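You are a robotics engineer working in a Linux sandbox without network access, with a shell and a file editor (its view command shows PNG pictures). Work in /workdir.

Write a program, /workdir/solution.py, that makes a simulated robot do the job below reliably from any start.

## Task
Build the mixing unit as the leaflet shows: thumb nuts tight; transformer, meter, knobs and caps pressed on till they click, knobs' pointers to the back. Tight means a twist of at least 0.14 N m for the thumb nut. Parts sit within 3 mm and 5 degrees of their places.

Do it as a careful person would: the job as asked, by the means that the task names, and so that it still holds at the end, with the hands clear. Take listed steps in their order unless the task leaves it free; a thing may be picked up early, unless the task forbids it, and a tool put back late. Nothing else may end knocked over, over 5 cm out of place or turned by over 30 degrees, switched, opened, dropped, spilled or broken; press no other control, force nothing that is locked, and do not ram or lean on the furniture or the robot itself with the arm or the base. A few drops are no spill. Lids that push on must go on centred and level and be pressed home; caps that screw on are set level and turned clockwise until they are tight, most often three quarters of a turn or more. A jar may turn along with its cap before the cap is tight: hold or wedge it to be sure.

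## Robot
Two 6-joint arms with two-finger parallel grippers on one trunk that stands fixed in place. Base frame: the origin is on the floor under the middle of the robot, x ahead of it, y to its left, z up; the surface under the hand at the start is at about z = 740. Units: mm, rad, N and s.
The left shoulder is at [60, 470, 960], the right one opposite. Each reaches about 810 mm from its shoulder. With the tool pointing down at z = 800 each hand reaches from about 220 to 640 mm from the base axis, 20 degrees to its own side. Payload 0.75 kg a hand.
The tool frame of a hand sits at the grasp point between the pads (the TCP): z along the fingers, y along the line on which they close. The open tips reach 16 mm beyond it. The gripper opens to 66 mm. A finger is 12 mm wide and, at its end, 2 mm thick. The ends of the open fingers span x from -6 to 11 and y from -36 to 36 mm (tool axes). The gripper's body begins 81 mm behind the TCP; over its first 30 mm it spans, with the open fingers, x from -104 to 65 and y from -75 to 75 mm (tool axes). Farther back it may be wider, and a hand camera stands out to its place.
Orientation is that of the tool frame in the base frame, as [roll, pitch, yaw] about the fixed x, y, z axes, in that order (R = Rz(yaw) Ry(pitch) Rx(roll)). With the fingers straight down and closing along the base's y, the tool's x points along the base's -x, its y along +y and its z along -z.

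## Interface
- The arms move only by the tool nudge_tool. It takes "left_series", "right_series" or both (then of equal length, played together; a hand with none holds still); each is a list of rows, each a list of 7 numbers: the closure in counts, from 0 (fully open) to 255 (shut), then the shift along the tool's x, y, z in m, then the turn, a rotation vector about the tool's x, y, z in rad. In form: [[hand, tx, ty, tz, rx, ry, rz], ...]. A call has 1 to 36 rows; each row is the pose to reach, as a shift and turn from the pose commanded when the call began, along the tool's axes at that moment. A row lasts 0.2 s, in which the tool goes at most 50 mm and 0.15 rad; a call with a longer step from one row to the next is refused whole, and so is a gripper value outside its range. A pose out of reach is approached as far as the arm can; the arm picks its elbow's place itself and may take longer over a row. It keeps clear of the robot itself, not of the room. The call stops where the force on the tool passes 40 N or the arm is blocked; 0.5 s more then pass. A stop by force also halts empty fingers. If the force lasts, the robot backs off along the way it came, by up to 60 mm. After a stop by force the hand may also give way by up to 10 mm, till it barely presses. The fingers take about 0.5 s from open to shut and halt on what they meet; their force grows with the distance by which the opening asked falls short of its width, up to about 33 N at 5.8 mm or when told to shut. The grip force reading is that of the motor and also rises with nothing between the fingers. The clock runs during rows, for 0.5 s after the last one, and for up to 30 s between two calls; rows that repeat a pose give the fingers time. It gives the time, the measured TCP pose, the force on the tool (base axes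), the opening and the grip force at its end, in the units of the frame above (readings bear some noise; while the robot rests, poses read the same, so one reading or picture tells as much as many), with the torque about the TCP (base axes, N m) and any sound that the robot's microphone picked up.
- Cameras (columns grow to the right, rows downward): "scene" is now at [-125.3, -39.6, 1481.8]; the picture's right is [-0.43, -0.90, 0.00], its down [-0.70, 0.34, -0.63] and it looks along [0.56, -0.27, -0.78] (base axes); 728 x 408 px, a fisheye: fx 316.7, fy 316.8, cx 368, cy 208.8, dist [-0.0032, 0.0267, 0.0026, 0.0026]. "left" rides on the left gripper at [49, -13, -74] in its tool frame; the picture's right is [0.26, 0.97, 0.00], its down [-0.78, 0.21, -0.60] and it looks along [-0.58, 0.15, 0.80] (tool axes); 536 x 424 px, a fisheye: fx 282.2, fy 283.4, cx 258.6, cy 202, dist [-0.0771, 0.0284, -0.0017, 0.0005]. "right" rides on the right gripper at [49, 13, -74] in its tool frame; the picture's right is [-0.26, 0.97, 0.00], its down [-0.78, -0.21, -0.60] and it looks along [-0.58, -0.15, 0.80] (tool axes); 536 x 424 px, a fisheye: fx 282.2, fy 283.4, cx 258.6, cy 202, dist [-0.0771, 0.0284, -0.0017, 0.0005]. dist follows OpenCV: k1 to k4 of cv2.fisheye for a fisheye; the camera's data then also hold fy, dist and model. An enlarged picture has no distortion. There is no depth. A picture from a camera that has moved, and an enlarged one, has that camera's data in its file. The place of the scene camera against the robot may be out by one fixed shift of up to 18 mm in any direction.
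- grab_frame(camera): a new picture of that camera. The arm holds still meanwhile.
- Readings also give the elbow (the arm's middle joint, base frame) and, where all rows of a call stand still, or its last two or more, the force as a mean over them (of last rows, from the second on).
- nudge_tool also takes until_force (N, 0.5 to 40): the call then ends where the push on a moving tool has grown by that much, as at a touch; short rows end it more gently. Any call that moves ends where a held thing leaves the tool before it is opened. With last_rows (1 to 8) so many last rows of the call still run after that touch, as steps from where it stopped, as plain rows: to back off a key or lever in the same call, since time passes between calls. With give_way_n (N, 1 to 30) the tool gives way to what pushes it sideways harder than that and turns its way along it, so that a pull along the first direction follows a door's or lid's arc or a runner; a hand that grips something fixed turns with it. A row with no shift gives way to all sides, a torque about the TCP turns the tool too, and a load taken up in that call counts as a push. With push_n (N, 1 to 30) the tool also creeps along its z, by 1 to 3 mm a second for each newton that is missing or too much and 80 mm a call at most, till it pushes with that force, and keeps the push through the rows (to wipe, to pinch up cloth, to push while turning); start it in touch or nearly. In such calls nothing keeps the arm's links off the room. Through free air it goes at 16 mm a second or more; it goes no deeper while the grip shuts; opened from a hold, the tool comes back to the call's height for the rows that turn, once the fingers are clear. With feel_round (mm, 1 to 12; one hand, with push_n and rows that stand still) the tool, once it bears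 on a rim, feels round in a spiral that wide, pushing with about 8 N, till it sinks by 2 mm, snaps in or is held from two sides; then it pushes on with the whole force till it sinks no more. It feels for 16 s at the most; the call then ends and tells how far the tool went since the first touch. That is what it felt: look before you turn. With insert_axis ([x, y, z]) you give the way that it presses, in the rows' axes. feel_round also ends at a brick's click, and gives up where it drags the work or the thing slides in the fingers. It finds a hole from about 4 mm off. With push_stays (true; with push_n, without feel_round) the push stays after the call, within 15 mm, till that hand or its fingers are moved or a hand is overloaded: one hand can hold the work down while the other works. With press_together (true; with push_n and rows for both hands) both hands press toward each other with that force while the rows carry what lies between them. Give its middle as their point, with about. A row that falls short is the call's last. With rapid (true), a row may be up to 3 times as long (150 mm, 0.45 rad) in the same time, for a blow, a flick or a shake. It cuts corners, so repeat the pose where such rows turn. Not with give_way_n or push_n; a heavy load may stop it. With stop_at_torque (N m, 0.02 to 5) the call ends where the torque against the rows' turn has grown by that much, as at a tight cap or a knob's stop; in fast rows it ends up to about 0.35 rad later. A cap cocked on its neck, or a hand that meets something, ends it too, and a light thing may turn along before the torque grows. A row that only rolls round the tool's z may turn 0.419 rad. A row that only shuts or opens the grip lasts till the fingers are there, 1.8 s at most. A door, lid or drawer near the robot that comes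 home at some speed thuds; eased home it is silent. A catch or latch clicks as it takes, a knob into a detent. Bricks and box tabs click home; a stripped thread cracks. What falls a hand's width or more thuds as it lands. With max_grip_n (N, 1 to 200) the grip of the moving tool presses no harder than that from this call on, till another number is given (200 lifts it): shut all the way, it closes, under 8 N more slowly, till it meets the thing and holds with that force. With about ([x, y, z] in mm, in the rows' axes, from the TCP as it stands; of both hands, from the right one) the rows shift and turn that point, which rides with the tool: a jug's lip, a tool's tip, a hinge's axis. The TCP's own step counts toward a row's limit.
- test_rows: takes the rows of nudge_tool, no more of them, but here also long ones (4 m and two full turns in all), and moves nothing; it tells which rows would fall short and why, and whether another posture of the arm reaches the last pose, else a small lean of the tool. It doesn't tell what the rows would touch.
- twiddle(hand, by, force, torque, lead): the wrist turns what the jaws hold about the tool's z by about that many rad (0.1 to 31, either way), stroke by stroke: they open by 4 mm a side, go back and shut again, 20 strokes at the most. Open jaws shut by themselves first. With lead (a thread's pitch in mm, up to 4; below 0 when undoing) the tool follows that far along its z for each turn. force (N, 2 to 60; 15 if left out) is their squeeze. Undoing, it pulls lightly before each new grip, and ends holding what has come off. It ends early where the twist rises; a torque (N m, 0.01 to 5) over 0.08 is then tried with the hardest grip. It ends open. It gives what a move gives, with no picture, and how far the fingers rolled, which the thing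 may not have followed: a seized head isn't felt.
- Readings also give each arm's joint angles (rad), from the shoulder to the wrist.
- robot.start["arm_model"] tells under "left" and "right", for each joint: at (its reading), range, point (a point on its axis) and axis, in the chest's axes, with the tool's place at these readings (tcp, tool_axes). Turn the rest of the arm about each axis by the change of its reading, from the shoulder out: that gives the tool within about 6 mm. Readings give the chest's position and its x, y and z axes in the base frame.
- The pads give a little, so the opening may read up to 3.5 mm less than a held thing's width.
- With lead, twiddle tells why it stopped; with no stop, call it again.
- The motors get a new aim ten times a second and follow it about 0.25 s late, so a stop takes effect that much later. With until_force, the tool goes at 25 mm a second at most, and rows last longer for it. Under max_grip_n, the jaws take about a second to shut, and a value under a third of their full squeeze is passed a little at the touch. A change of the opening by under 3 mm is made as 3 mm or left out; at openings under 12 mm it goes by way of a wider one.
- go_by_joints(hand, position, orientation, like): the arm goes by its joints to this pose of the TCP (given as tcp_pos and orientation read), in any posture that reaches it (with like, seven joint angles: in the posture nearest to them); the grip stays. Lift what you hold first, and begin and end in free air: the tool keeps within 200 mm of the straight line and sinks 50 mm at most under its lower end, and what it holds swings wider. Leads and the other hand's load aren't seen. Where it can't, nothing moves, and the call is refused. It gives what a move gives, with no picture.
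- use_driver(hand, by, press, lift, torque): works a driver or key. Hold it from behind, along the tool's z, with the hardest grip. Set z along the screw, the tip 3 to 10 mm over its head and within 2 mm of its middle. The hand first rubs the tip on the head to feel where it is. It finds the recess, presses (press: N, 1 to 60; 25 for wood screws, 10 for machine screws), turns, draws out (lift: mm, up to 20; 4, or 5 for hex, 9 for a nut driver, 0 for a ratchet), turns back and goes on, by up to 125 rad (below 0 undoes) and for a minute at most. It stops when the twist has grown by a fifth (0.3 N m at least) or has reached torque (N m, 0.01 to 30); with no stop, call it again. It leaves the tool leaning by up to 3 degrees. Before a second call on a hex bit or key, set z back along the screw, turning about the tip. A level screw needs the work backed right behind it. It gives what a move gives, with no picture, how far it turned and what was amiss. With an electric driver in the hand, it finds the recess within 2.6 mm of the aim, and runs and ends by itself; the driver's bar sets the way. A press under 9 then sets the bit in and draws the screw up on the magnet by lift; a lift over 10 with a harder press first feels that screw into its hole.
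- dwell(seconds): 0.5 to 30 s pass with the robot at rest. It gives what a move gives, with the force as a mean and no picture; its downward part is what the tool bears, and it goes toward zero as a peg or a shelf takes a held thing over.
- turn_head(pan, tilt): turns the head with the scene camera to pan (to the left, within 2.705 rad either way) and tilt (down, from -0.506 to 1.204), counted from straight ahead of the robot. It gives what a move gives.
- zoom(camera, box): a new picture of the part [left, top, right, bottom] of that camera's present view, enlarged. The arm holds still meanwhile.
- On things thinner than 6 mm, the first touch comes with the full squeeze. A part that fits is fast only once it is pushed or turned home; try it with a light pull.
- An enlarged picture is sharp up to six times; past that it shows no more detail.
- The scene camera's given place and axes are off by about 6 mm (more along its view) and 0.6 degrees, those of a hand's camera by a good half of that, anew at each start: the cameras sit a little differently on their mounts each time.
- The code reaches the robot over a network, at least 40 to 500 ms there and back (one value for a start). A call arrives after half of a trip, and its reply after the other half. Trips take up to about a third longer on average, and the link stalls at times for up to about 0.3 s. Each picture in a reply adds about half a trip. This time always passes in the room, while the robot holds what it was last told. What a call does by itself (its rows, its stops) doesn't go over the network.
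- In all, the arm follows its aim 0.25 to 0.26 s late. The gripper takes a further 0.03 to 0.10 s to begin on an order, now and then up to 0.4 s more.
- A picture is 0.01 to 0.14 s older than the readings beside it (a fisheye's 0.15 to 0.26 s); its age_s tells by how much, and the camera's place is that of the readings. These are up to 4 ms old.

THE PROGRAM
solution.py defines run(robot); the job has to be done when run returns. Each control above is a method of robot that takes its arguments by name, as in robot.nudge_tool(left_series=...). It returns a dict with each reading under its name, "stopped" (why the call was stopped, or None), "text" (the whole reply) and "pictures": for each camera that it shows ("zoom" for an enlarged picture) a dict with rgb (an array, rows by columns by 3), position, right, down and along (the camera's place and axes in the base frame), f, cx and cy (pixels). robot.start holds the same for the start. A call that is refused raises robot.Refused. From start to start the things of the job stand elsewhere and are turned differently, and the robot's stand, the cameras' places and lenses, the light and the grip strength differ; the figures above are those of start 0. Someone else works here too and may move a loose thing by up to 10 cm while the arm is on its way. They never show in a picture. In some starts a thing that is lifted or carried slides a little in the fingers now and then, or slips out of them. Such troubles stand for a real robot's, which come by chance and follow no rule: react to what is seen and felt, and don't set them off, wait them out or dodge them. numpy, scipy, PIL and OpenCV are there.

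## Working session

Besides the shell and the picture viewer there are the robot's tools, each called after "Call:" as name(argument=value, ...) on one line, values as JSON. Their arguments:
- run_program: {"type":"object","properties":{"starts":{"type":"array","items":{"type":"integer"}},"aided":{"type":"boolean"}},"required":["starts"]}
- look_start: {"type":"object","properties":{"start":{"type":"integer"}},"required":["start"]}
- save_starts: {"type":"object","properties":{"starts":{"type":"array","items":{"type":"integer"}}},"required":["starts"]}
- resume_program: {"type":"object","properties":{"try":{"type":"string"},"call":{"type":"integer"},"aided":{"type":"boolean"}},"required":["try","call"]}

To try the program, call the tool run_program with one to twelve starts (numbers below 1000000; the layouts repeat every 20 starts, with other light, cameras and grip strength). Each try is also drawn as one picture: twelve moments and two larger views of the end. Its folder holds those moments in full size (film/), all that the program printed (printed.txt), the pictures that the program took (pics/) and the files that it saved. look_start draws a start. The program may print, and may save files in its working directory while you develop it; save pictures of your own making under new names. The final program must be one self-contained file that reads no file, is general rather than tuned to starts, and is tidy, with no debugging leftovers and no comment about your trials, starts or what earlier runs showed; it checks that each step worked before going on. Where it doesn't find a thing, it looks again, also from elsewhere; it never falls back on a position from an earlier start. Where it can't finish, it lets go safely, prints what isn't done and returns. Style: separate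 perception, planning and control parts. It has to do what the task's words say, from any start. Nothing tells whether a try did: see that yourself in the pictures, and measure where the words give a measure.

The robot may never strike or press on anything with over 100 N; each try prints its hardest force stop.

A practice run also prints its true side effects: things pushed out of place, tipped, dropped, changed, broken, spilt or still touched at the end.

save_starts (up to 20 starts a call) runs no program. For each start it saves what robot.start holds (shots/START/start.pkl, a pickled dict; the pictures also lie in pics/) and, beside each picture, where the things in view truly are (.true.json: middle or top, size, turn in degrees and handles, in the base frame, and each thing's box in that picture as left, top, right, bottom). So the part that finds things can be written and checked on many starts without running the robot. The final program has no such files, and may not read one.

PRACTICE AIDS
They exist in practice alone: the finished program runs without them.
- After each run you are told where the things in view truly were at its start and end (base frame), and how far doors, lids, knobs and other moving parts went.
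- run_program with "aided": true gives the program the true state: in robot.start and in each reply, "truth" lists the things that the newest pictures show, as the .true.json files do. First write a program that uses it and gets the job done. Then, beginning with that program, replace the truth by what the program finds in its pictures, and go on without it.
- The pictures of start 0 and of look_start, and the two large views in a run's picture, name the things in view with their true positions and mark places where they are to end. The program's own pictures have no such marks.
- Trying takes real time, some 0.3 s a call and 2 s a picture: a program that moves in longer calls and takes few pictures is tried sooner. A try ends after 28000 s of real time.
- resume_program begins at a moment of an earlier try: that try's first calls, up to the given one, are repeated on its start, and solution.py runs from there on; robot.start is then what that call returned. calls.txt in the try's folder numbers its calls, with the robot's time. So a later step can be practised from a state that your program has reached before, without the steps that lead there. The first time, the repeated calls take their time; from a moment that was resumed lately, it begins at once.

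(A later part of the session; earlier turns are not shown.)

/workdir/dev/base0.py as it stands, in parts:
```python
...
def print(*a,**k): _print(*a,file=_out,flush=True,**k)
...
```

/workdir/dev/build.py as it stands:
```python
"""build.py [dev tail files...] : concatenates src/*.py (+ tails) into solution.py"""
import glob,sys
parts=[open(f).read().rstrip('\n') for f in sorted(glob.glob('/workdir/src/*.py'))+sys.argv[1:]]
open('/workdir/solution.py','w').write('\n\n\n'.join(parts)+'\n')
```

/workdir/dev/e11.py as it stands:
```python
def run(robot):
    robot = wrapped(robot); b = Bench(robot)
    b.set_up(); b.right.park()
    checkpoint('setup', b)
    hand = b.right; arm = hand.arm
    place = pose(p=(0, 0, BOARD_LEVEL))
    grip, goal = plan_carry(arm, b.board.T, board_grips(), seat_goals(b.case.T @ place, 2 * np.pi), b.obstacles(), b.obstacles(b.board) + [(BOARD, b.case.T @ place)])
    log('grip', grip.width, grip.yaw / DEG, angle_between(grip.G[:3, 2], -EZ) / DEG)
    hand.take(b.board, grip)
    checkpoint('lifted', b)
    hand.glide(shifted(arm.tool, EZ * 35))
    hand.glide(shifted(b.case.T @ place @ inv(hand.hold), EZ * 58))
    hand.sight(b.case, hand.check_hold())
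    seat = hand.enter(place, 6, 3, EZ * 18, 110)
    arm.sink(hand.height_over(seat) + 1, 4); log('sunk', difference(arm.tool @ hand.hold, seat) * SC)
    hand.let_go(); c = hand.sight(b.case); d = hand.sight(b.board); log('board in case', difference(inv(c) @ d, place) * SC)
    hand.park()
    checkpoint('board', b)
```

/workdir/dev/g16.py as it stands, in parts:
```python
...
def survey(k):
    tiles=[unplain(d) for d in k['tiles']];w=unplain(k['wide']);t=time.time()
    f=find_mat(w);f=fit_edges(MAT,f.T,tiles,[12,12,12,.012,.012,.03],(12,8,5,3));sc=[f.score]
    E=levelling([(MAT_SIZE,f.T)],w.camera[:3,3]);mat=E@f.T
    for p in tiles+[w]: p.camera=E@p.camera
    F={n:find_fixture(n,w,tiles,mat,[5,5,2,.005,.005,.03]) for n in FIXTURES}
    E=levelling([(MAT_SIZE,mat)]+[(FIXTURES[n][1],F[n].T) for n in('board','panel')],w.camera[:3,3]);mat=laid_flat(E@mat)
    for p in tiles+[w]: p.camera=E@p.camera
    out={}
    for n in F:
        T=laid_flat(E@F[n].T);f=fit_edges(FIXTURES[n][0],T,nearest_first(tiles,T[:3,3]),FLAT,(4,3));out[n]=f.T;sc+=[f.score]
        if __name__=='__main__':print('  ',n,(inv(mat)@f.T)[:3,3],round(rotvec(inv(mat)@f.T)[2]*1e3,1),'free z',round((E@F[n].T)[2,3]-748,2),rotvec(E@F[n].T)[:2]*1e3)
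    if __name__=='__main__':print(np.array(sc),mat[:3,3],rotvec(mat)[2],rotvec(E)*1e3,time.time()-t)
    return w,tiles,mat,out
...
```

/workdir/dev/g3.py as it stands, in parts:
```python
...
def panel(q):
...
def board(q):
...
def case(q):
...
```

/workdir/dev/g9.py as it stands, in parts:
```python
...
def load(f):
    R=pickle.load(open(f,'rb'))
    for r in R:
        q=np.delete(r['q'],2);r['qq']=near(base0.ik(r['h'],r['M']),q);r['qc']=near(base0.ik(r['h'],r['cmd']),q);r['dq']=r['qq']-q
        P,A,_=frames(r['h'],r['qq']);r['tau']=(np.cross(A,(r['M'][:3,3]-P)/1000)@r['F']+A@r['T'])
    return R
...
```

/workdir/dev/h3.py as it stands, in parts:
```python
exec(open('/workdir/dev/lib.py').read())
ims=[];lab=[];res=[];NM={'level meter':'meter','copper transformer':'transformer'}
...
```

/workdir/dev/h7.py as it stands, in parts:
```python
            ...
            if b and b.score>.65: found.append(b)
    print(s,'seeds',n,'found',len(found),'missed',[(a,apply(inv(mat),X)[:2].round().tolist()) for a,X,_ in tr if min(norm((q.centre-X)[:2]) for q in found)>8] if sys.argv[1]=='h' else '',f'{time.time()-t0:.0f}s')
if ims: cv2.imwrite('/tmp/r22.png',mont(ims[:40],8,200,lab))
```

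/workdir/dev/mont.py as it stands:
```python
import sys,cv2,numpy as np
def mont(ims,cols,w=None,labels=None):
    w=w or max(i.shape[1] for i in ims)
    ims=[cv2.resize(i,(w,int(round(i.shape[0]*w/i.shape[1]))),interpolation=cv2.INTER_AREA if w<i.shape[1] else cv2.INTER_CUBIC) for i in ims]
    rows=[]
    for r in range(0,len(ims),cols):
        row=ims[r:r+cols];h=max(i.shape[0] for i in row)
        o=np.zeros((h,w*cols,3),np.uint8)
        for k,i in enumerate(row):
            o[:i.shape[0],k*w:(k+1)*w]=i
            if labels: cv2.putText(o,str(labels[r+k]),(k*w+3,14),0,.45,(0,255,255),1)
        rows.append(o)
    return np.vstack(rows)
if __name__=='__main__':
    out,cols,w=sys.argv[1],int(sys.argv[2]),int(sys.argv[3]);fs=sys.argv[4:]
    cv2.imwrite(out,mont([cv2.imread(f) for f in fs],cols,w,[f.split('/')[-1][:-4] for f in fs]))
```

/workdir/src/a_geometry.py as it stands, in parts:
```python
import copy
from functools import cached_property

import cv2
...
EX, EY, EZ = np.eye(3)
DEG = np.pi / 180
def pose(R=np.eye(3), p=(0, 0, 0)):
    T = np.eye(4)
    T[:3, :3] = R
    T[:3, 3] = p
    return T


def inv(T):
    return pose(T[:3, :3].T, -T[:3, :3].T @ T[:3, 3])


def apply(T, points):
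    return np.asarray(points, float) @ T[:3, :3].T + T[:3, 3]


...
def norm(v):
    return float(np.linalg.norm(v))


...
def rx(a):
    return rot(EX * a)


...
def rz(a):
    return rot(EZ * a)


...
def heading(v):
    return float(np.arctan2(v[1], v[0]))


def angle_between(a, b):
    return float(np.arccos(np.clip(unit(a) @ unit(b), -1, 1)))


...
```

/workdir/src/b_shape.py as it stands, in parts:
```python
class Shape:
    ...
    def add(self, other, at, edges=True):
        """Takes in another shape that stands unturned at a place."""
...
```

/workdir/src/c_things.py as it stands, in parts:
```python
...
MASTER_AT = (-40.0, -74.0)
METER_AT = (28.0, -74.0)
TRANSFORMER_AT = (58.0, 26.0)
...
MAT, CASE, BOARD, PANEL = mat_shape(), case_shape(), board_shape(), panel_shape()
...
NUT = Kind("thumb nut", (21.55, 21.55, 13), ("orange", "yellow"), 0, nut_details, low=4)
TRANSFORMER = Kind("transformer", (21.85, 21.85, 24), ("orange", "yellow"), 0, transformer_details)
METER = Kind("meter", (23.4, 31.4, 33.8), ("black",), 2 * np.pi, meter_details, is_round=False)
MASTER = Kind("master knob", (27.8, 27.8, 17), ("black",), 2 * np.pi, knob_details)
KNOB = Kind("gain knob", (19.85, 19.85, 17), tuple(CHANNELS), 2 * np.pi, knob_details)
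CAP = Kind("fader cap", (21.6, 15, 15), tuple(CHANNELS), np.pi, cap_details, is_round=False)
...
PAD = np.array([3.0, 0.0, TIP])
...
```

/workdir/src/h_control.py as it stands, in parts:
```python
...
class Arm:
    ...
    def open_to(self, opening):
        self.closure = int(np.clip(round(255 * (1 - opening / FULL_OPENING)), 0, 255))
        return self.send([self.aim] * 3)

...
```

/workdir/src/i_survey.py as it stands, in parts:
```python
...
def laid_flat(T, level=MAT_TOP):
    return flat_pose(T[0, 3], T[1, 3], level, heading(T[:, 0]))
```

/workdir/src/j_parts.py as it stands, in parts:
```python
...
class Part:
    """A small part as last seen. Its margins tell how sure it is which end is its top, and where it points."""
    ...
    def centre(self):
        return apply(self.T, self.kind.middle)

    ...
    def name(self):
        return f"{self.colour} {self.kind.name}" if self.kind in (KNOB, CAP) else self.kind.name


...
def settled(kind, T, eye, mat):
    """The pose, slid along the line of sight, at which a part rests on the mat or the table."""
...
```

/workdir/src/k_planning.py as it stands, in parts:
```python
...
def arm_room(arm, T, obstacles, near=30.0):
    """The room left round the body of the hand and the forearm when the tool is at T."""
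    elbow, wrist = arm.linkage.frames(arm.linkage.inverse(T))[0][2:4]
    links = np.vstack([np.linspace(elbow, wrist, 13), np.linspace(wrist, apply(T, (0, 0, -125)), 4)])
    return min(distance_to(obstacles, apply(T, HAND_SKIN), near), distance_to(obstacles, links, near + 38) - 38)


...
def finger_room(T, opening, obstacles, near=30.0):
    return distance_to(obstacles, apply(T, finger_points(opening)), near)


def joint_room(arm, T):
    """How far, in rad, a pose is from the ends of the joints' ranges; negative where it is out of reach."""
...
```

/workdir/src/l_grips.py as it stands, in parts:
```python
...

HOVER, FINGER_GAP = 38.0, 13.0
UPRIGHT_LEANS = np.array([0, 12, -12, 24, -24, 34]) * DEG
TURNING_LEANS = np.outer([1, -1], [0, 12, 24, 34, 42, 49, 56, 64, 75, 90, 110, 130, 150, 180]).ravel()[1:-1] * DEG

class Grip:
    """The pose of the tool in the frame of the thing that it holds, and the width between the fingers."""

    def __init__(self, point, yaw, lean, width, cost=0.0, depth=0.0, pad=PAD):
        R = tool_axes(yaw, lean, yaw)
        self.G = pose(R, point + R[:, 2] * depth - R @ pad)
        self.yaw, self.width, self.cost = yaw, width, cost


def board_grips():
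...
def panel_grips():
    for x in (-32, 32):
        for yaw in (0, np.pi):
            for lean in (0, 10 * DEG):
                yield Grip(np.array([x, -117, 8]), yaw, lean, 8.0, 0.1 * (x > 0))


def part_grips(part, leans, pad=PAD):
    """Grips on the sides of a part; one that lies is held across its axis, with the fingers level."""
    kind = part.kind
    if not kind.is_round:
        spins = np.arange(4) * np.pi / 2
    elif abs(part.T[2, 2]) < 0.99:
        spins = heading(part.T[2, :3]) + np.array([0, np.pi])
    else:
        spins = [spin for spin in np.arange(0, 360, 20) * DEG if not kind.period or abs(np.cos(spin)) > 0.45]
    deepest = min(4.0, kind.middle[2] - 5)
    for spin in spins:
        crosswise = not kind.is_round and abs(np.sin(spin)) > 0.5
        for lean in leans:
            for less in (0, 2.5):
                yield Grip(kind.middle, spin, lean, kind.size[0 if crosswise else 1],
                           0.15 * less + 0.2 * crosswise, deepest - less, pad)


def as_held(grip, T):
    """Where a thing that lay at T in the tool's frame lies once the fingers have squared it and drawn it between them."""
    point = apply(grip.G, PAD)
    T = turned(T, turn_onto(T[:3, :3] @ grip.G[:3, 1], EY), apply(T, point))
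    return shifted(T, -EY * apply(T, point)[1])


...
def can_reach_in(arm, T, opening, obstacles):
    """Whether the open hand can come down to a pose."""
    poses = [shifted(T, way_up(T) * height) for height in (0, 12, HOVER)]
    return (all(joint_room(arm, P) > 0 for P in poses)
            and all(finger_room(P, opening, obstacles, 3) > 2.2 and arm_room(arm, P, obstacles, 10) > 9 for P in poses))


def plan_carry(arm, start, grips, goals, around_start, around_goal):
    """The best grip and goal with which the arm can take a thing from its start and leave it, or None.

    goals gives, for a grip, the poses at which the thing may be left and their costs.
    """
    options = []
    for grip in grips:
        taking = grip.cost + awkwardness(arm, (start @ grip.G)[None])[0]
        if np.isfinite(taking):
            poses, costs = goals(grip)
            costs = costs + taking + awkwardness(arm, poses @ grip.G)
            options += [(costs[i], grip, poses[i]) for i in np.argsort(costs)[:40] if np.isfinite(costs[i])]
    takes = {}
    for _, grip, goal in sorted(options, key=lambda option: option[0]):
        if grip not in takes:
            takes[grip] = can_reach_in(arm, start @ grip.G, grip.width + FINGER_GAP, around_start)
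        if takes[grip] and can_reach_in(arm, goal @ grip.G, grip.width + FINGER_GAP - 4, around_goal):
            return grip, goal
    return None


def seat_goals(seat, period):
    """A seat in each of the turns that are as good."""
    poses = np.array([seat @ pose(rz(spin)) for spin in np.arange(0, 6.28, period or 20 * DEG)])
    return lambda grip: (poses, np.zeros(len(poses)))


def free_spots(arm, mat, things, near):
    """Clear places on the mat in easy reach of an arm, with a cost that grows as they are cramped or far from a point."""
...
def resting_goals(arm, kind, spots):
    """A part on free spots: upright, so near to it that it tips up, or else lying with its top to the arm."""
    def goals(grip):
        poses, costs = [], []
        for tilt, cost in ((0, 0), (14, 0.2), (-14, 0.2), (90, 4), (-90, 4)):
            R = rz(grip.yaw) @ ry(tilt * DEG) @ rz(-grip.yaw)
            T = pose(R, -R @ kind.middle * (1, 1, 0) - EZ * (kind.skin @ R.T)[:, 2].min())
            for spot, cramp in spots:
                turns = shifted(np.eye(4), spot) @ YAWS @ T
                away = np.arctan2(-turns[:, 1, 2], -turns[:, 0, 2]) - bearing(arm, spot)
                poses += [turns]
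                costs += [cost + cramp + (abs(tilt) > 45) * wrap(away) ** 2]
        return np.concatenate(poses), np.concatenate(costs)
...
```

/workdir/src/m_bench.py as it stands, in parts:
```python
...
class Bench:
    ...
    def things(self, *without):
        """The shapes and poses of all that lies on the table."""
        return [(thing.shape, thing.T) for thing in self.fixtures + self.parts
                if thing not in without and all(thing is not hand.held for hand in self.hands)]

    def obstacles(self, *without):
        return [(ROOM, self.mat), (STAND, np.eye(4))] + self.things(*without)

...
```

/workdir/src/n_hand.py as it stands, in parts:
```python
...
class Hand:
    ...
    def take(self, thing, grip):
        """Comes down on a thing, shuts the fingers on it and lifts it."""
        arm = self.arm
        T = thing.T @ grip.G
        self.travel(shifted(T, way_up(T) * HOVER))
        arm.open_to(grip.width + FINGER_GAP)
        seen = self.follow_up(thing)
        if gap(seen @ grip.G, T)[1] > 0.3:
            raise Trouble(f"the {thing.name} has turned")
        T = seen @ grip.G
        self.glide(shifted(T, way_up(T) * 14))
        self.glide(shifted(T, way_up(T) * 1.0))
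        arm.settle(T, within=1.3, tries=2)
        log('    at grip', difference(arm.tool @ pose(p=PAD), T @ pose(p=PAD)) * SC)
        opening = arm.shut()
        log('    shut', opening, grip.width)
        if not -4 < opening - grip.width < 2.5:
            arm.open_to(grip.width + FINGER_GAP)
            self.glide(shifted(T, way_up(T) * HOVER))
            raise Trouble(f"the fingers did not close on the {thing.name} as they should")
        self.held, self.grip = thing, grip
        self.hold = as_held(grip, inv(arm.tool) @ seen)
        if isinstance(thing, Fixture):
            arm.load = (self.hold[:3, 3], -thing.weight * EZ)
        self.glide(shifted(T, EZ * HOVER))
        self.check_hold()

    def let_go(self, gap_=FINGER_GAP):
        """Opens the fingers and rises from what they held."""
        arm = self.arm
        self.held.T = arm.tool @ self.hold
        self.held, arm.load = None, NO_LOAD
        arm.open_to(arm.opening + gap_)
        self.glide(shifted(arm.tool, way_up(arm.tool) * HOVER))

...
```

```bash
cd /workdir && cat dev/lay.py | cut -c1-250; python3 - <<'E'
import json,glob
d=json.load(open(sorted(glob.glob('shots/1/pics/*scene.true.json'))[0]))
print(type(d)); 
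for t in (d if isinstance(d,list) else d['things'])[:5]: print(t)
E
```

```text
import json,glob,pickle,numpy as np
ab={'circuit board':'B','mixing unit panel':'P','copper transformer':'T','level meter':'M','gain knob':'k','master knob':'K','fader cap':'c','thumb nut':'n'}
for s in range(20):
    T={}
    for c in ('scene','left','right'):
        j=json.load(open(f'/workdir/shots/{s}/pics/000_{c}.true.json'))
        for t in j['things']:
            T[(t['name'],tuple(t['centre']))]=t
    out=[]
    for (n,c),t in sorted(T.items()):
        if n in ab: out.append(f"{ab[n]}({c[0]:.0f},{c[1]:.0f}"+(f",t{t['tilt']}" if t['tilt'] else '')+(f",y{t['yaw']:.0f}" if t['tilt'] and ab[n] in 'M' else '')+")")
    print(s,' '.join(out))
<class 'dict'>
{'name': 'circuit board', 'centre': [534.0, 57.0, 771.0], 'size': [210.0, 150.0, 47.0], 'yaw': -90.0, 'tilt': 0, 'foot_top_z': [748.0, 795.0], 'box': [322, 168, 392, 205]}
{'name': 'mixing unit panel', 'centre': [529.0, -548.0, 766.0], 'size': [260.0, 180.0, 38.0], 'yaw': -90.0, 'tilt': 0, 'foot_top_z': [748.0, 785.0], 'handles': [[529.0, -431.0, 780.0], [529.0, -665.0, 780.0]], 'box': [498, 168, 578, 209]}
{'name': 'copper transformer', 'centre': [443.0, 221.0, 751.0], 'size': [22.0, 22.0, 24.0], 'yaw': 2.0, 'tilt': 90, 'foot_top_z': [736.0, 766.0], 'box': [296, 205, 305, 213]}
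{'name': 'level meter', 'centre': [358.0, 116.0, 760.0], 'size': [32.0, 24.0, 34.0], 'yaw': 151.0, 'tilt': 90, 'foot_top_z': [748.0, 772.0], 'box': [324, 223, 341, 240]}
{'name': 'gain knob', 'centre': [292.0, -702.0, 748.0], 'size': [20.0, 20.0, 17.0], 'yaw': -14.0, 'tilt': 0, 'foot_top_z': [740.0, 757.0], 'box': [596, 242, 604, 251]}
```

```bash
cd /workdir && cat > dev/p1.py <<'E'
exec(open('/workdir/dev/lib.py').read())
NM={'level meter':METER,'copper transformer':TRANSFORMER,'gain knob':KNOB,'master knob':MASTER,'fader cap':CAP,'thumb nut':NUT}
class FakeRobot:
    start=pickle.load(open('/workdir/shots/1/start.pkl','rb'))
def layout(s,flip=0):
    T={}
    for c in ('scene','left','right'):
        for t in json.load(open(f'/workdir/shots/{s}/pics/000_{c}.true.json'))['things']: T[(t['name'],tuple(t['centre']))]=t
    b=Bench(FakeRobot()); B=[t for t in T.values() if t['name']=='circuit board'][0]['centre']; M=np.array([B[0]-75,B[1]-305,748.])
    b.mat=pose(p=M); b.board.T=pose(p=M+(75,305,0)); b.panel.T=pose(p=M+(70,-300,0)); b.case.T=pose(p=M+(10,0,0))
    for t in T.values():
        if t['name'] in NM:
            k=NM[t['name']]; R=rz(t['yaw']*DEG)
            if t['tilt']:
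                tilt=t['tilt'] if not flip or t['tilt']<60 else t['tilt']-180
                R=R@rx(tilt*DEG)@rz(90*DEG*(k is METER))
            P=pose(R,np.array(t['centre'])-R@(0,0,k.height/2)); P=settled(k,P,P[:3,3]+EZ*1e5,b.mat)
            b.parts.append(Part(k,'x',P))
    if not any(p.kind is MASTER for p in b.parts): b.parts.append(Part(MASTER,'x',pose(p=M+(-73,172,0))))
    return b
def lean(T): return round(angle_between(T[:3,2],-EZ)/DEG)
if __name__=='__main__':
  for s in map(int,sys.argv[1:]):
    b=layout(s,s%2); t0=time.time(); R=b.right.arm
    place=b.case.T@pose(p=(0,0,11))
    p=plan_carry(R,b.board.T,board_grips(),seat_goals(place,2*np.pi),b.obstacles(),b.obstacles(b.board)+[(BOARD,place)])
    out=[f'B{b.board.T[:2,3]}',p and (p[0].width,round(p[0].yaw/DEG),lean(p[0].G))]
    b.case.shape.add(BOARD,(0,0,11)); b.fixtures.remove(b.board)
    place=b.case.T@pose(p=(0,0,43))
    p=plan_carry(R,b.panel.T,panel_grips(),seat_goals(place,2*np.pi),b.obstacles(),b.obstacles(b.panel)+[(PANEL,place)]); out.append(p and ('P',round(p[0].yaw/DEG),lean(p[0].G)))
    order=[METER,TRANSFORMER,NUT,MASTER,KNOB,CAP]
    for part in sorted(b.parts,key=lambda p:order.index(p.kind)):
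        k=part.kind; steps=[]
        if k is NUT and b.panel in b.fixtures: b.case.shape.add(PANEL,(0,0,43)); b.fixtures.remove(b.panel)
        at={METER:(*METER_AT,12.6),TRANSFORMER:(*TRANSFORMER_AT,12.6),NUT:(-77,117,45.5),MASTER:(*MASTER_AT,46.5),KNOB:(22,80,46.5),CAP:(-46,80,46.5)}[k]
        for n in range(5):
            if part.tilt<50*DEG:
                p=plan_carry(R,part.T,part_grips(part,UPRIGHT_LEANS[:1 if k is NUT else None]),seat_goals(b.case.T@pose(p=at),k.period),b.obstacles(),b.obstacles(part))
                if p: steps.append(f'fit{lean(p[0].G)}') if lean(p[0].G) else 0; break
            best=None
            for h in sorted(b.hands,key=lambda h:norm(h.arm.linkage.shoulder-part.centre)):
                spots=free_spots(R,b.mat,b.things(part),part.centre)
                p=plan_carry(h.arm,part.T,part_grips(part,TURNING_LEANS),resting_goals(h.arm,k,spots),b.obstacles(),b.obstacles(part))
                if p: break
            if not p: steps.append('FAIL'); break
            steps.append(f'{h.name[0]}{lean(part.T@p[0].G)}/{lean(p[1]@p[0].G)}'+('L' if p[1][2,2]<.5 else ''))
            part.T=p[1] if p[1][2,2]<.5 else laid_flat(p[1])
        b.parts.remove(part)
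        if steps: out.append(k.name[0]+k.name[-1]+':'+','.join(steps))
    print(s,*out,f'{time.time()-t0:.0f}s',flush=True)
E
(python3 dev/p1.py 0 1 2 3 4 5 6 7 8 9 > /tmp/a.txt 2>&1 & python3 dev/p1.py 10 11 12 13 14 15 16 17 18 19 > /tmp/b.txt 2>&1; wait); cat /tmp/a.txt /tmp/b.txt
```

```text
0 B[534. -43.] (15.7, 0, 0) ('P', 0, 0) mr:l22/0L,l0/0L,l0/0L,l0/0L,l0/0L tt:l0/0 tt:l0/0 tt:l0/0 gb:r41/35 fp:fit34 3s
1 B[534.  57.] (15.7, 0, 21) ('P', 0, 0) mr:l34/42 tr:l0/0L,l0/0L,l0/0L,l0/0L,l0/0L tt:l26/50 tt:l0/0 tt:l0/0 gb:r26/50 2s
2 B[584.  57.] (8.1, 40, 21) ('P', 0, 0) mr:l15/15L,r41/35 tr:l12/26,fit12 tt:l24/24 tt:l12/26 tt:l24/24 mb:fit12 fp:FAIL 3s
3 B[534. 107.] (8.1, 50, 21) ('P', 0, 0) mr:l41/35 tr:l0/0L,l0/0L,l0/0L,l0/0L,l0/0L tt:l0/0 tt:l0/0 tt:l0/0 tt:l0/0 2s
4 B[534.  57.] (15.7, 0, 21) ('P', 0, 0) mr:l41/35 tr:l0/0L,l0/0L,l0/0L,l0/0L,l0/0L tt:l0/0 tt:l0/0 tt:l0/0 2s
5 B[584. 107.] (8.1, 50, 35) ('P', 0, 0) mr:l15/15L,r26/50 tr:l12/12,fit12 tt:l12/12 tt:l0/0 tt:l0/0 tt:l0/0 mb:fit12 gb:fit12 gb:fit12 gb:fit12 gb:fit12 fp:fit34 3s
6 B[534. -43.] (15.7, 0, 0) ('P', 0, 0) mr:l3/20L,l0/0L,l0/0L,l0/0L,l0/0L tt:FAIL tt:l0/0 gb:r30/42 2s
7 B[534.   7.] (15.7, 0, 7) ('P', 0, 0) mr:l34/42 tr:fit12 tt:l0/0 tt:l0/0 2s
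8 B[534.  57.] (15.7, 0, 21) ('P', 0, 0) mr:l41/35,fit12 tr:l0/0 tt:l0/0 tt:FAIL tt:l0/0 fp:fit24 3s
9 B[534.  57.] (15.7, 0, 21) ('P', 0, 0) mr:l41/35 tr:l12/12 tt:l0/0 tt:l12/12 tt:l12/12 3s
10 B[534. 107.] (8.1, 50, 21) ('P', 0, 0) mr:l0/0L,l0/0L,l0/0L,l0/0L,l0/0L tr:fit12 tt:l0/0 tt:l0/0 tt:l0/0 tt:l0/0 3s
11 B[484. 107.] (15.7, 90, 21) ('P', 0, 0) mr:l34/42 tr:l0/0 tt:FAIL tt:l0/0 tt:l0/0 tt:l26/50 gb:r45/35 fp:fit12 2s
12 B[534. -43.] (15.7, 0, 0) ('P', 0, 0) mr:l27/35 tt:l0/0L,l0/0L,l0/0L,l0/0L,l0/0L fp:fit34 2s
13 B[534.  57.] (15.7, 0, 21) ('P', 0, 0) mr:r0/0L,r0/0L,r0/0L,r0/0L,r0/0L tr:l0/0 tt:l0/0 tt:l0/0 tt:l0/0 3s
14 B[584.   7.] (15.7, 0, 21) ('P', 0, 0) mr:r20/20L,r0/0L,r0/0L,r0/0L,r0/0L tr:fit12 tt:r26/50 tt:l0/0 tt:l0/0 fp:fit34 2s
15 B[534. 157.] (8.1, 60, 35) ('P', 0, 0) mr:l0/0L,l0/0L,l0/0L,l0/0L,l0/0L tr:l0/0,fit12 tt:l0/0 tt:l0/0 tt:l0/0 tt:l0/0L,l0/0L,l0/0L,l0/0L,l0/0L mb:fit12 gb:fit12 gb:fit12 gb:fit12 gb:fit12 3s
16 B[584.  57.] (8.1, 40, 21) ('P', 0, 0) mr:l34/42 tr:l12/12,fit12 tt:l12/12 tt:l0/0 tt:l12/12 fp:FAIL fp:r40/40L,r0/0L,r0/0L,r0/0L,r0/0L 3s
17 B[534. -43.] (15.7, 0, 0) ('P', 0, 0) mr:l34/42 1s
18 B[534.  57.] (15.7, 0, 21) ('P', 0, 0) mr:r0/0L,r0/0L,r0/0L,r0/0L,r0/0L tr:l0/0 tt:l12/12 tt:l34/42 tt:l26/50 3s
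19 B[534. 107.] (8.1, 50, 21) ('P', 0, 0) mr:l22/35 tr:fit12 tt:l0/0 tt:l0/0 tt:l0/0 tt:l0/0 gb:r26/50 fp:fit12 3s
```

```bash
cd /workdir && sed -i 's/costs += \[cost + cramp + (abs(tilt) > 45) \* wrap(away) \*\* 2\]/costs += [cost + cramp + (abs(tilt) > 45) * (np.abs(wrap(away)) - 1.3) ** 2]/' src/l_grips.py && cat > dev/p2.py <<'E'
__name__='x'
exec(open('/workdir/dev/p1.py').read())
for s,at in ((6,(510,103)),(8,(457,201)),(11,(300,259)),(2,(321,-633)),(16,(323,-554)),(16,(377,-707))):
    b=layout(s,s%2); part=min(b.parts,key=lambda p:norm(p.centre[:2]-at)); h=b.left if at[1]>-100 else b.right; arm=h.arm
    print(s,part.kind.name,apply(inv(b.mat),part.centre),part.T[:3,2]); n=0
    for g in part_grips(part,TURNING_LEANS):
        T=part.T@g.G
        if lean(T)<14 and n<4: n+=1; print('   ',lean(T),round(joint_room(arm,T),2),[round(finger_room(T,g.width+13,[o]),1) for o in (b.obstacles()[0],(part.shape,part.T))],round(finger_room(T,g.width+13,b.obstacles()),1),round(arm_room(arm,T,b.obstacles()),1))
E
python3 dev/p2.py
```

```text
6 thumb nut [ 51.07 453.     2.77] [0.03 1.   0.  ]
    0 0.04 [np.float64(7.3), np.float64(6.8)] 6.8 -8.5
    0 0.04 [np.float64(8.6), np.float64(6.5)] 6.5 -8.4
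    0 0.06 [np.float64(7.3), np.float64(6.8)] 6.8 -11.9
    0 0.06 [np.float64(7.9), np.float64(6.5)] 6.5 -11.9
8 thumb nut [ -2.45 449.32   2.15] [-0.22  0.16  0.96]
    4 0.44 [np.float64(-1.7), np.float64(6.6)] -1.7 4.5
    4 0.44 [np.float64(0.8), np.float64(6.5)] 0.8 4.4
    8 0.31 [np.float64(-2.0), np.float64(6.6)] -2.0 17.7
    8 0.31 [np.float64(0.5), np.float64(6.5)] 0.5 17.9
11 thumb nut [-109.28  458.98    2.77] [-0.14  0.99  0.  ]
    0 0.26 [np.float64(7.3), np.float64(6.8)] 6.8 24.3
    0 0.26 [np.float64(9.8), np.float64(6.5)] 6.5 25.5
    0 0.25 [np.float64(7.3), np.float64(6.8)] 6.8 12.9
    0 0.25 [np.float64(9.8), np.float64(6.5)] 6.5 12.9
2 fader cap [-188.  -385.    -0.5] [-0.34  0.94  0.  ]
    0 0.23 [np.float64(-0.8), np.float64(6.5)] -0.8 30.0
    0 0.24 [np.float64(-0.5), np.float64(6.5)] -0.5 30.0
    0 0.22 [np.float64(-1.2), np.float64(6.5)] -1.2 20.7
    0 0.23 [np.float64(-0.5), np.float64(6.5)] -0.5 21.9
16 fader cap [-186.  -306.    -0.5] [-0.59 -0.81  0.  ]
    0 0.16 [np.float64(-1.5), np.float64(6.5)] -1.5 30.0
    0 0.17 [np.float64(-0.5), np.float64(6.5)] -0.5 30.0
    0 0.16 [np.float64(-2.0), np.float64(6.5)] -2.0 9.6
    0 0.17 [np.float64(-0.5), np.float64(6.5)] -0.5 11.9
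16 fader cap [-132.  -459.    -0.5] [-0.92  0.39  0.  ]
    0 0.41 [np.float64(0.2), np.float64(6.5)] 0.2 30.0
    0 0.42 [np.float64(0.2), np.float64(6.5)] 0.2 30.0
    0 0.05 [np.float64(0.5), np.float64(6.5)] 0.5 30.0
    0 0.05 [np.float64(0.5), np.float64(6.5)] 0.5 30.0
```

```bash
cd /workdir && python3 - <<'E'
p='/workdir/src/l_grips.py'; s=open(p).read()
a=s.index('def part_grips'); b=s.index('def as_held')
s=s[:a]+'''def part_grips(part, leans, pad=PAD):
    """Grips on the sides of a part, leaning about the line on which the fingers close."""
    kind = part.kind
    spins = heading(part.T[2, :3]) + np.arange(0, 360, 20) * DEG if kind.is_round else np.arange(4) * np.pi / 2
    deepest = min(4.0, kind.middle[2] - 5)
    for spin in spins:
        crosswise = kind.period > 0 and abs(np.cos(spin)) < 0.45
        width = kind.size[0 if crosswise else 1]
        for lean in leans:
            for less in (0, 2.2, 4.4):
                yield Grip(kind.middle, spin, lean, width, 0.06 * less ** 2 + 0.25 * crosswise, deepest - less, pad)


'''+s[b:]
s=s.replace('''        self.yaw, self.width, self.cost = yaw, width, cost
''','''        self.yaw, self.width, self.cost = yaw, width, cost
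        self.opening = None
''')
s=s.replace('''    takes = {}
    for _, grip, goal in sorted(options, key=lambda option: option[0]):
        if grip not in takes:
            takes[grip] = can_reach_in(arm, start @ grip.G, grip.width + FINGER_GAP, around_start)
        if takes[grip] and can_reach_in(arm, goal @ grip.G, grip.width + FINGER_GAP - 4, around_goal):
''','''    for _, grip, goal in sorted(options, key=lambda option: option[0]):
        if grip.opening is None:
            grip.opening = next((grip.width + spare for spare in (13, 8)
                                 if can_reach_in(arm, start @ grip.G, grip.width + spare, around_start)), 0)
        if grip.opening and can_reach_in(arm, goal @ grip.G, grip.width + FINGER_GAP, around_goal):
''').replace('HOVER, FINGER_GAP = 38.0, 13.0','HOVER, FINGER_GAP = 38.0, 9.0')
open(p,'w').write(s)
p='/workdir/src/n_hand.py'; s=open(p).read()
s=s.replace('arm.open_to(grip.width + FINGER_GAP)','arm.open_to(grip.opening)').replace('def let_go(self, gap_=FINGER_GAP)','def let_go(self)').replace('arm.open_to(arm.opening + gap_)','arm.open_to(arm.opening + FINGER_GAP)')
open(p,'w').write(s)
E
(python3 dev/p1.py 0 1 2 3 4 5 6 7 8 9 > /tmp/a.txt 2>&1 & python3 dev/p1.py 10 11 12 13 14 15 16 17 18 19 > /tmp/b.txt 2>&1; wait); cat /tmp/a.txt /tmp/b.txt | sed 's/tt:l0\/0 //g; s/ (.P., 0, 0)//'
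```

```text
0 B[534. -43.] (15.7, 0, 0) mr:l2/20L,l0/0L,l41/35 gb:r41/35 fp:fit34 4s
1 B[534.  57.] (15.7, 0, 21) mr:l34/42 tr:l0/0L,l41/35,fit12 tt:l26/50 gb:r26/50 4s
2 B[584.  57.] (8.1, 40, 21) mr:l15/15L,r41/35 tr:l12/26,fit12 tt:l24/24 tt:l12/26 tt:l24/24 mb:fit12 fp:r15/15L,r34/42 4s
3 B[534. 107.] (8.1, 50, 21) mr:l41/35 tr:l0/0L,l34/42,fit12 5s
4 B[534.  57.] (15.7, 0, 21) mr:l41/35 tr:l0/0L,l41/35 4s
5 B[584. 107.] (8.1, 50, 35) mr:l15/15L,r0/0L,r0/0L,r0/0L,r0/0L tr:l12/12,fit12 tt:l12/12 mb:fit12 gb:fit12 gb:fit12 gb:fit12 gb:fit12 5s
6 B[534. -43.] (15.7, 0, 0) mr:l3/20L,l0/0L,l0/0L,l0/0L,l0/0L tt:l20/0L,l0/0L,l0/0L,l0/0L,l0/0L gb:r30/42 5s
7 B[534.   7.] (15.7, 0, 7) mr:l34/42 tr:fit12 2s
8 B[534.  57.] (15.7, 0, 21) mr:l41/35,fit12 tr:l0/0 tt:l14/12 fp:fit24 4s
9 B[534.  57.] (15.7, 0, 21) mr:l41/35 tr:fit34 tt:l12/12 tt:l12/12 2s
10 B[534. 107.] (8.1, 50, 21) mr:l0/0L,l34/42 tr:fit12 4s
11 B[484. 107.] (15.7, 90, 21) mr:l34/42 tr:l0/0 tt:l17/10 tt:l26/50 gb:r45/35 fp:fit12 5s
12 B[534. -43.] (15.7, 0, 0) mr:l27/35 tt:l0/0L,l41/35 fp:fit12 2s
13 B[534.  57.] (15.7, 0, 21) mr:r0/0L,r26/50 tr:fit34 3s
14 B[584.   7.] (15.7, 0, 21) mr:r20/20L,r41/35 tr:fit12 tt:r26/50 fp:fit34 2s
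15 B[534. 157.] (8.1, 60, 35) mr:l0/0L,l41/35 tr:fit34 tt:l0/0L,l41/35 mb:fit12 gb:fit12 gb:fit12 gb:fit12 gb:fit12 4s
16 B[584.  57.] (8.1, 40, 21) mr:l34/42 tr:l12/12,fit12 tt:l12/12 tt:l12/12 fp:r15/15L,r34/42 fp:r0/0L,r34/42 4s
17 B[534. -43.] (15.7, 0, 0) mr:l34/42 1s
18 B[534.  57.] (15.7, 0, 21) mr:r0/0L,r34/42 tr:l0/0 tt:l12/12 tt:l34/42 tt:l26/50 3s
19 B[534. 107.] (8.1, 50, 21) mr:l22/35 tr:fit12 gb:r26/50 fp:fit12 4s
```

```bash
cd /workdir && python3 - <<'E'
p='/workdir/src/l_grips.py'; s=open(p).read()
s=s.replace('for _, grip, goal in sorted(options','for cost, grip, goal in sorted(options').replace('            return grip, goal\n','            return Plan(cost, grip, goal)\n')
s=s.replace('''class Grip:''','''Plan = namedtuple("Plan", "cost grip goal")


class Grip:''',1).replace('DEG\n\n\nPlan =','DEG\nPlan =')
open(p,'w').write(s)
p='/workdir/src/a_geometry.py'; s=open(p).read()
s=s.replace('import copy\n','import copy\nfrom collections import namedtuple\n')
open(p,'w').write(s)
p='/workdir/dev/p1.py'; s=open(p).read()
s=s.replace('p[0]','p.grip').replace('p[1]','p.goal')
a=s.index('            best=None'); b=s.index("            if not p: steps")
s=s[:a]+'''            spots=free_spots(R,b.mat,b.things(part),part.centre)
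            ps=[(plan_carry(h.arm,part.T,part_grips(part,TURNING_LEANS),resting_goals(h.arm,k,spots),b.obstacles(),b.obstacles(part)),h) for h in b.hands]
            p,h=min((x for x in ps if x[0]),key=lambda x:x[0].cost,default=(None,None))
'''+s[b:]
s=s.replace("UPRIGHT_LEANS[:1 if k is NUT else None]","UPRIGHT_LEANS[:1 if k is NUT else None if n else 3]")
open(p,'w').write(s)
p='/workdir/dev/e11.py'; s=open(p).read()
s=s.replace('grip, goal = plan','_, grip, goal = plan')
open(p,'w').write(s)
E
(python3 dev/p1.py 0 5 12 > /tmp/a.txt 2>&1 & python3 dev/p1.py 6 15 > /tmp/b.txt 2>&1; wait); cat /tmp/a.txt /tmp/b.txt | sed 's/tt:l0\/0 //g; s/ (.P., 0, 0)//'; python3 dev/build.py dev/tail.py dev/e11.py
```

```text
0 B[534. -43.] (15.7, 0, 0) mr:l2/20L,r0/0L,r34/42 gb:r41/35 fp:fit12 5s
5 B[584. 107.] (8.1, 50, 35) mr:l15/15L,l41/35 tr:l12/12,fit12 tt:l12/12 mb:fit12 gb:fit12 gb:fit12 gb:fit12 gb:fit12 5s
12 B[534. -43.] (15.7, 0, 0) mr:l27/35 tt:l0/0L,r41/35 fp:fit12 2s
6 B[534. -43.] (15.7, 0, 0) mr:l3/20L,l0/0L,l0/0L,l0/0L,l0/0L tt:l20/0L,r0/0L,r41/35 gb:r30/42 5s
15 B[534. 157.] (8.1, 60, 35) mr:l0/0L,l41/35 tr:l0/0,fit12 tt:l0/0L,l41/35 mb:fit12 gb:fit12 gb:fit12 gb:fit12 gb:fit12 5s
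```

Call:
run_program(starts=[106,101,103,115], aided=true)

```text
start 106: the program crashed; ended at 119 s after 91 calls; force stops 0; side effects: none; picture: runs/014_start106/film.png
truly, at the start (base frame, mm): circuit board middle [534.0, -43.0, 771.0], turned -90.0 degrees; mixing unit panel middle [529.0, -648.0, 766.0], turned -90.0 degrees; copper transformer middle [296.0, -14.0, 760.0], turned 95.0 degrees; level meter middle [445.0, 99.0, 758.0], turned -153.0 degrees; gain knob middle [270.0, -790.0, 750.0], turned 113.0 degrees; fader cap middle [379.0, -658.0, 755.0], turned -107.0 degrees; thumb nut middle [424.0, -54.0, 754.0], turned 115.0 degrees; gain knob middle [389.0, -533.0, 756.0], turned -98.0 degrees; fader cap middle [404.0, -776.0, 755.0], turned 10.0 degrees; thumb nut middle [510.0, 103.0, 750.0], turned 178.0 degrees; gain knob middle [303.0, -677.0, 756.0], turned 69.0 degrees; fader cap middle [384.0, -727.0, 755.0], turned -124.0 degrees; thumb nut middle [372.0, -57.0, 754.0], turned -65.0 degrees; gain knob middle [340.0, -604.0, 756.0], turned -128.0 degrees; fader cap middle [294.0, -544.0, 755.0], turned 129.0 degrees; thumb nut middle [381.0, 52.0, 754.0], turned 46.0 degrees
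truly, at the end (base frame, mm): circuit board middle [534.0, -43.0, 771.0], turned -90.0 degrees; mixing unit panel middle [529.0, -648.0, 766.0], turned -90.0 degrees; copper transformer middle [296.0, -14.0, 760.0], turned 95.0 degrees; level meter middle [445.0, 99.0, 758.0], turned -153.0 degrees; gain knob middle [270.0, -790.0, 750.0], turned 113.0 degrees; fader cap middle [379.0, -658.0, 755.0], turned -107.0 degrees; thumb nut middle [424.0, -54.0, 754.0], turned 115.0 degrees; fader cap middle [404.0, -776.0, 755.0], turned 10.0 degrees; thumb nut middle [510.0, 103.0, 750.0], turned 178.0 degrees; gain knob middle [303.0, -677.0, 756.0], turned 69.0 degrees; fader cap middle [384.0, -727.0, 755.0], turned -124.0 degrees; thumb nut middle [372.0, -57.0, 754.0], turned -65.0 degrees; gain knob middle [340.0, -604.0, 756.0], turned -128.0 degrees; fader cap middle [294.0, -544.0, 755.0], turned 129.0 degrees; thumb nut middle [381.0, 52.0, 754.0], turned 46.0 degrees; master knob middle [386.0, -176.0, 756.0], turned 62.0 degrees
Traceback (most recent call last):
  File "solution.py", line 2030, in run
    hand.take(b.board, grip)
    ~~~~~~~~~^^^^^^^^^^^^^^^
  File "solution.py", line 1900, in take
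    self.travel(shifted(T, way_up(T) * HOVER))
    ~~~~~~~~~~~^^^^^^^^^^^^^^^^^^^^^^^^^^^^^^^
  File "solution.py", line 1789, in travel
    self._go(goal)
    ~~~~~~~~^^^^^^
  File "solution.py", line 1795, in _go
    raise Trouble("there is no free way for the arm")
<run_path>.Trouble: there is no free way for the arm

start 101: the program crashed; ended at 158 s after 97 calls; force stops 0; side effects: none; picture: runs/014_start101/film.png
truly, at the start (base frame, mm): circuit board middle [534.0, 57.0, 771.0], turned -90.0 degrees; mixing unit panel middle [529.0, -548.0, 766.0], turned -90.0 degrees; copper transformer middle [443.0, 221.0, 751.0], turned 2.0 degrees; level meter middle [358.0, 116.0, 760.0], turned 151.0 degrees; gain knob middle [292.0, -702.0, 748.0], turned -14.0 degrees; fader cap middle [373.0, -670.0, 755.0], turned 38.0 degrees; thumb nut middle [389.0, 204.0, 750.0], turned -175.0 degrees; gain knob middle [273.0, -499.0, 750.0], turned -97.0 degrees; fader cap middle [346.0, -622.0, 755.0], turned -11.0 degrees; thumb nut middle [395.0, 23.0, 754.0], turned 8.0 degrees; gain knob middle [332.0, -469.0, 756.0], turned -132.0 degrees; fader cap middle [387.0, -439.0, 755.0], turned 117.0 degrees; thumb nut middle [296.0, 85.0, 754.0], turned -162.0 degrees; gain knob middle [301.0, -657.0, 756.0], turned 135.0 degrees; fader cap middle [410.0, -487.0, 755.0], turned -146.0 degrees; thumb nut middle [317.0, -38.0, 754.0], turned 67.0 degrees
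truly, at the end (base frame, mm): circuit board middle [534.0, 57.0, 771.0], turned -90.0 degrees; mixing unit panel middle [529.0, -548.0, 766.0], turned -90.0 degrees; copper transformer middle [443.0, 221.0, 751.0], turned 2.0 degrees; level meter middle [358.0, 116.0, 760.0], turned 151.0 degrees; gain knob middle [292.0, -702.0, 748.0], turned -14.0 degrees; fader cap middle [373.0, -670.0, 755.0], turned 38.0 degrees; gain knob middle [273.0, -499.0, 750.0], turned -97.0 degrees; fader cap middle [346.0, -622.0, 755.0], turned -11.0 degrees; thumb nut middle [395.0, 23.0, 754.0], turned 8.0 degrees; gain knob middle [332.0, -469.0, 756.0], turned -132.0 degrees; fader cap middle [387.0, -439.0, 755.0], turned 117.0 degrees; thumb nut middle [296.0, 85.0, 754.0], turned -162.0 degrees; gain knob middle [301.0, -657.0, 756.0], turned 135.0 degrees; fader cap middle [410.0, -487.0, 755.0], turned -146.0 degrees; thumb nut middle [317.0, -38.0, 754.0], turned 67.0 degrees; master knob middle [391.0, -81.0, 756.0], turned -141.0 degrees
Traceback (most recent call last):
  File "solution.py", line 2030, in run
    hand.take(b.board, grip)
    ~~~~~~~~~^^^^^^^^^^^^^^^
  File "solution.py", line 1900, in take
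    self.travel(shifted(T, way_up(T) * HOVER))
    ~~~~~~~~~~~^^^^^^^^^^^^^^^^^^^^^^^^^^^^^^^
  File "solution.py", line 1789, in travel
    self._go(goal)
    ~~~~~~~~^^^^^^
  File "solution.py", line 1795, in _go
    raise Trouble("there is no free way for the arm")
<run_path>.Trouble: there is no free way for the arm

start 103: the program crashed; ended at 180 s after 103 calls; force stops 0; side effects: none; picture: runs/014_start103/film.png
truly, at the start (base frame, mm): circuit board middle [534.0, 107.0, 771.0], turned -90.0 degrees; mixing unit panel middle [529.0, -498.0, 766.0], turned -90.0 degrees; copper transformer middle [349.0, 260.0, 751.0], turned -1.0 degrees; level meter middle [386.0, 104.0, 760.0], turned -3.0 degrees; gain knob middle [358.0, -445.0, 756.0], turned -38.0 degrees; fader cap middle [298.0, -498.0, 755.0], turned 117.0 degrees; thumb nut middle [426.0, 149.0, 754.0], turned 133.0 degrees; gain knob middle [414.0, -394.0, 756.0], turned -178.0 degrees; fader cap middle [305.0, -612.0, 755.0], turned -131.0 degrees; thumb nut middle [382.0, 195.0, 754.0], turned 58.0 degrees; gain knob middle [390.0, -633.0, 756.0], turned -141.0 degrees; fader cap middle [315.0, -552.0, 755.0], turned 113.0 degrees; thumb nut middle [385.0, 57.0, 754.0], turned 28.0 degrees; gain knob middle [347.0, -506.0, 756.0], turned -57.0 degrees; fader cap middle [331.0, -398.0, 755.0], turned -101.0 degrees; thumb nut middle [315.0, 155.0, 754.0], turned 148.0 degrees
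truly, at the end (base frame, mm): circuit board middle [531.0, 100.0, 771.0], turned -90.0 degrees; mixing unit panel middle [529.0, -498.0, 766.0], turned -90.0 degrees; copper transformer middle [349.0, 260.0, 751.0], turned -1.0 degrees; level meter middle [386.0, 104.0, 760.0], turned -3.0 degrees; gain knob middle [358.0, -445.0, 756.0], turned -38.0 degrees; fader cap middle [298.0, -498.0, 755.0], turned 117.0 degrees; thumb nut middle [426.0, 149.0, 754.0], turned 133.0 degrees; thumb nut middle [382.0, 195.0, 754.0], turned 58.0 degrees; thumb nut middle [385.0, 57.0, 754.0], turned 28.0 degrees; fader cap middle [331.0, -398.0, 755.0], turned -101.0 degrees; thumb nut middle [315.0, 155.0, 754.0], turned 148.0 degrees; master knob middle [391.0, -22.0, 756.0], turned 67.0 degrees; mixing unit case middle [469.0, -198.0, 776.0], turned -90.0 degrees; kit board middle [459.0, -198.0, 744.0], turned -90.0 degrees; teal mailer front wall middle [326.0, -13.0, 601.0], turned to 0.0 degrees (shut 90.0, open 0.0); mixing unit leaflet middle [729.0, -198.0, 873.0], turned -90.0 degrees
truly, parts that move: teal mailer front wall turns from 90 (shut) to 0 (open) degrees: 0 at the start, 0 to 0 on the way, 0 at the end
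Traceback (most recent call last):
  File "solution.py", line 2030, in run
    hand.take(b.board, grip)
    ~~~~~~~~~^^^^^^^^^^^^^^^
  File "solution.py", line 1920, in take
    self.glide(shifted(T, EZ * HOVER))
    ~~~~~~~~~~^^^^^^^^^^^^^^^^^^^^^^^^
  File "solution.py", line 1802, in glide
    raise Trouble("the hand was stopped on its way")
<run_path>.Trouble: the hand was stopped on its way

start 115: the program crashed; ended at 131 s after 91 calls; force stops 0; side effects: none; picture: runs/014_start115/film.png
truly, at the start (base frame, mm): circuit board middle [534.0, 157.0, 771.0], turned -90.0 degrees; mixing unit panel middle [529.0, -448.0, 766.0], turned -90.0 degrees; copper transformer middle [408.0, 110.0, 760.0], turned -108.0 degrees; level meter middle [341.0, 338.0, 752.0], turned 75.0 degrees; gain knob middle [397.0, -519.0, 756.0], turned -39.0 degrees; fader cap middle [354.0, -556.0, 755.0], turned -56.0 degrees; thumb nut middle [306.0, 110.0, 754.0], turned 148.0 degrees; gain knob middle [362.0, -333.0, 756.0], turned 29.0 degrees; fader cap middle [369.0, -383.0, 755.0], turned 38.0 degrees; thumb nut middle [383.0, 172.0, 754.0], turned -14.0 degrees; gain knob middle [307.0, -584.0, 756.0], turned -21.0 degrees; fader cap middle [358.0, -513.0, 755.0], turned -81.0 degrees; thumb nut middle [359.0, 280.0, 754.0], turned 99.0 degrees; gain knob middle [414.0, -388.0, 756.0], turned 163.0 degrees; fader cap middle [301.0, -367.0, 755.0], turned 147.0 degrees; thumb nut middle [440.0, 303.0, 750.0], turned -3.0 degrees
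truly, at the end (base frame, mm): circuit board middle [534.0, 157.0, 771.0], turned -90.0 degrees; mixing unit panel middle [529.0, -448.0, 766.0], turned -90.0 degrees; copper transformer middle [408.0, 110.0, 760.0], turned -108.0 degrees; level meter middle [341.0, 338.0, 752.0], turned 75.0 degrees; gain knob middle [397.0, -519.0, 756.0], turned -39.0 degrees; fader cap middle [354.0, -556.0, 755.0], turned -56.0 degrees; thumb nut middle [306.0, 110.0, 754.0], turned 148.0 degrees; gain knob middle [362.0, -333.0, 756.0], turned 29.0 degrees; fader cap middle [369.0, -383.0, 755.0], turned 38.0 degrees; thumb nut middle [383.0, 172.0, 754.0], turned -14.0 degrees; gain knob middle [307.0, -584.0, 756.0], turned -21.0 degrees; fader cap middle [358.0, -513.0, 755.0], turned -81.0 degrees; thumb nut middle [359.0, 280.0, 754.0], turned 99.0 degrees; gain knob middle [414.0, -388.0, 756.0], turned 163.0 degrees; fader cap middle [301.0, -367.0, 755.0], turned 147.0 degrees; thumb nut middle [440.0, 303.0, 750.0], turned -3.0 degrees
Traceback (most recent call last):
  File "solution.py", line 2028, in run
    _, grip, goal = plan_carry(arm, b.board.T, board_grips(), seat_goals(b.case.T @ place, 2 * np.pi), b.obstacles(), b.obstacles(b.board) + [(BOARD, b.case.T @ place)])
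    ^^^^^^^^^^^^^
TypeError: cannot unpack non-iterable NoneType object
```

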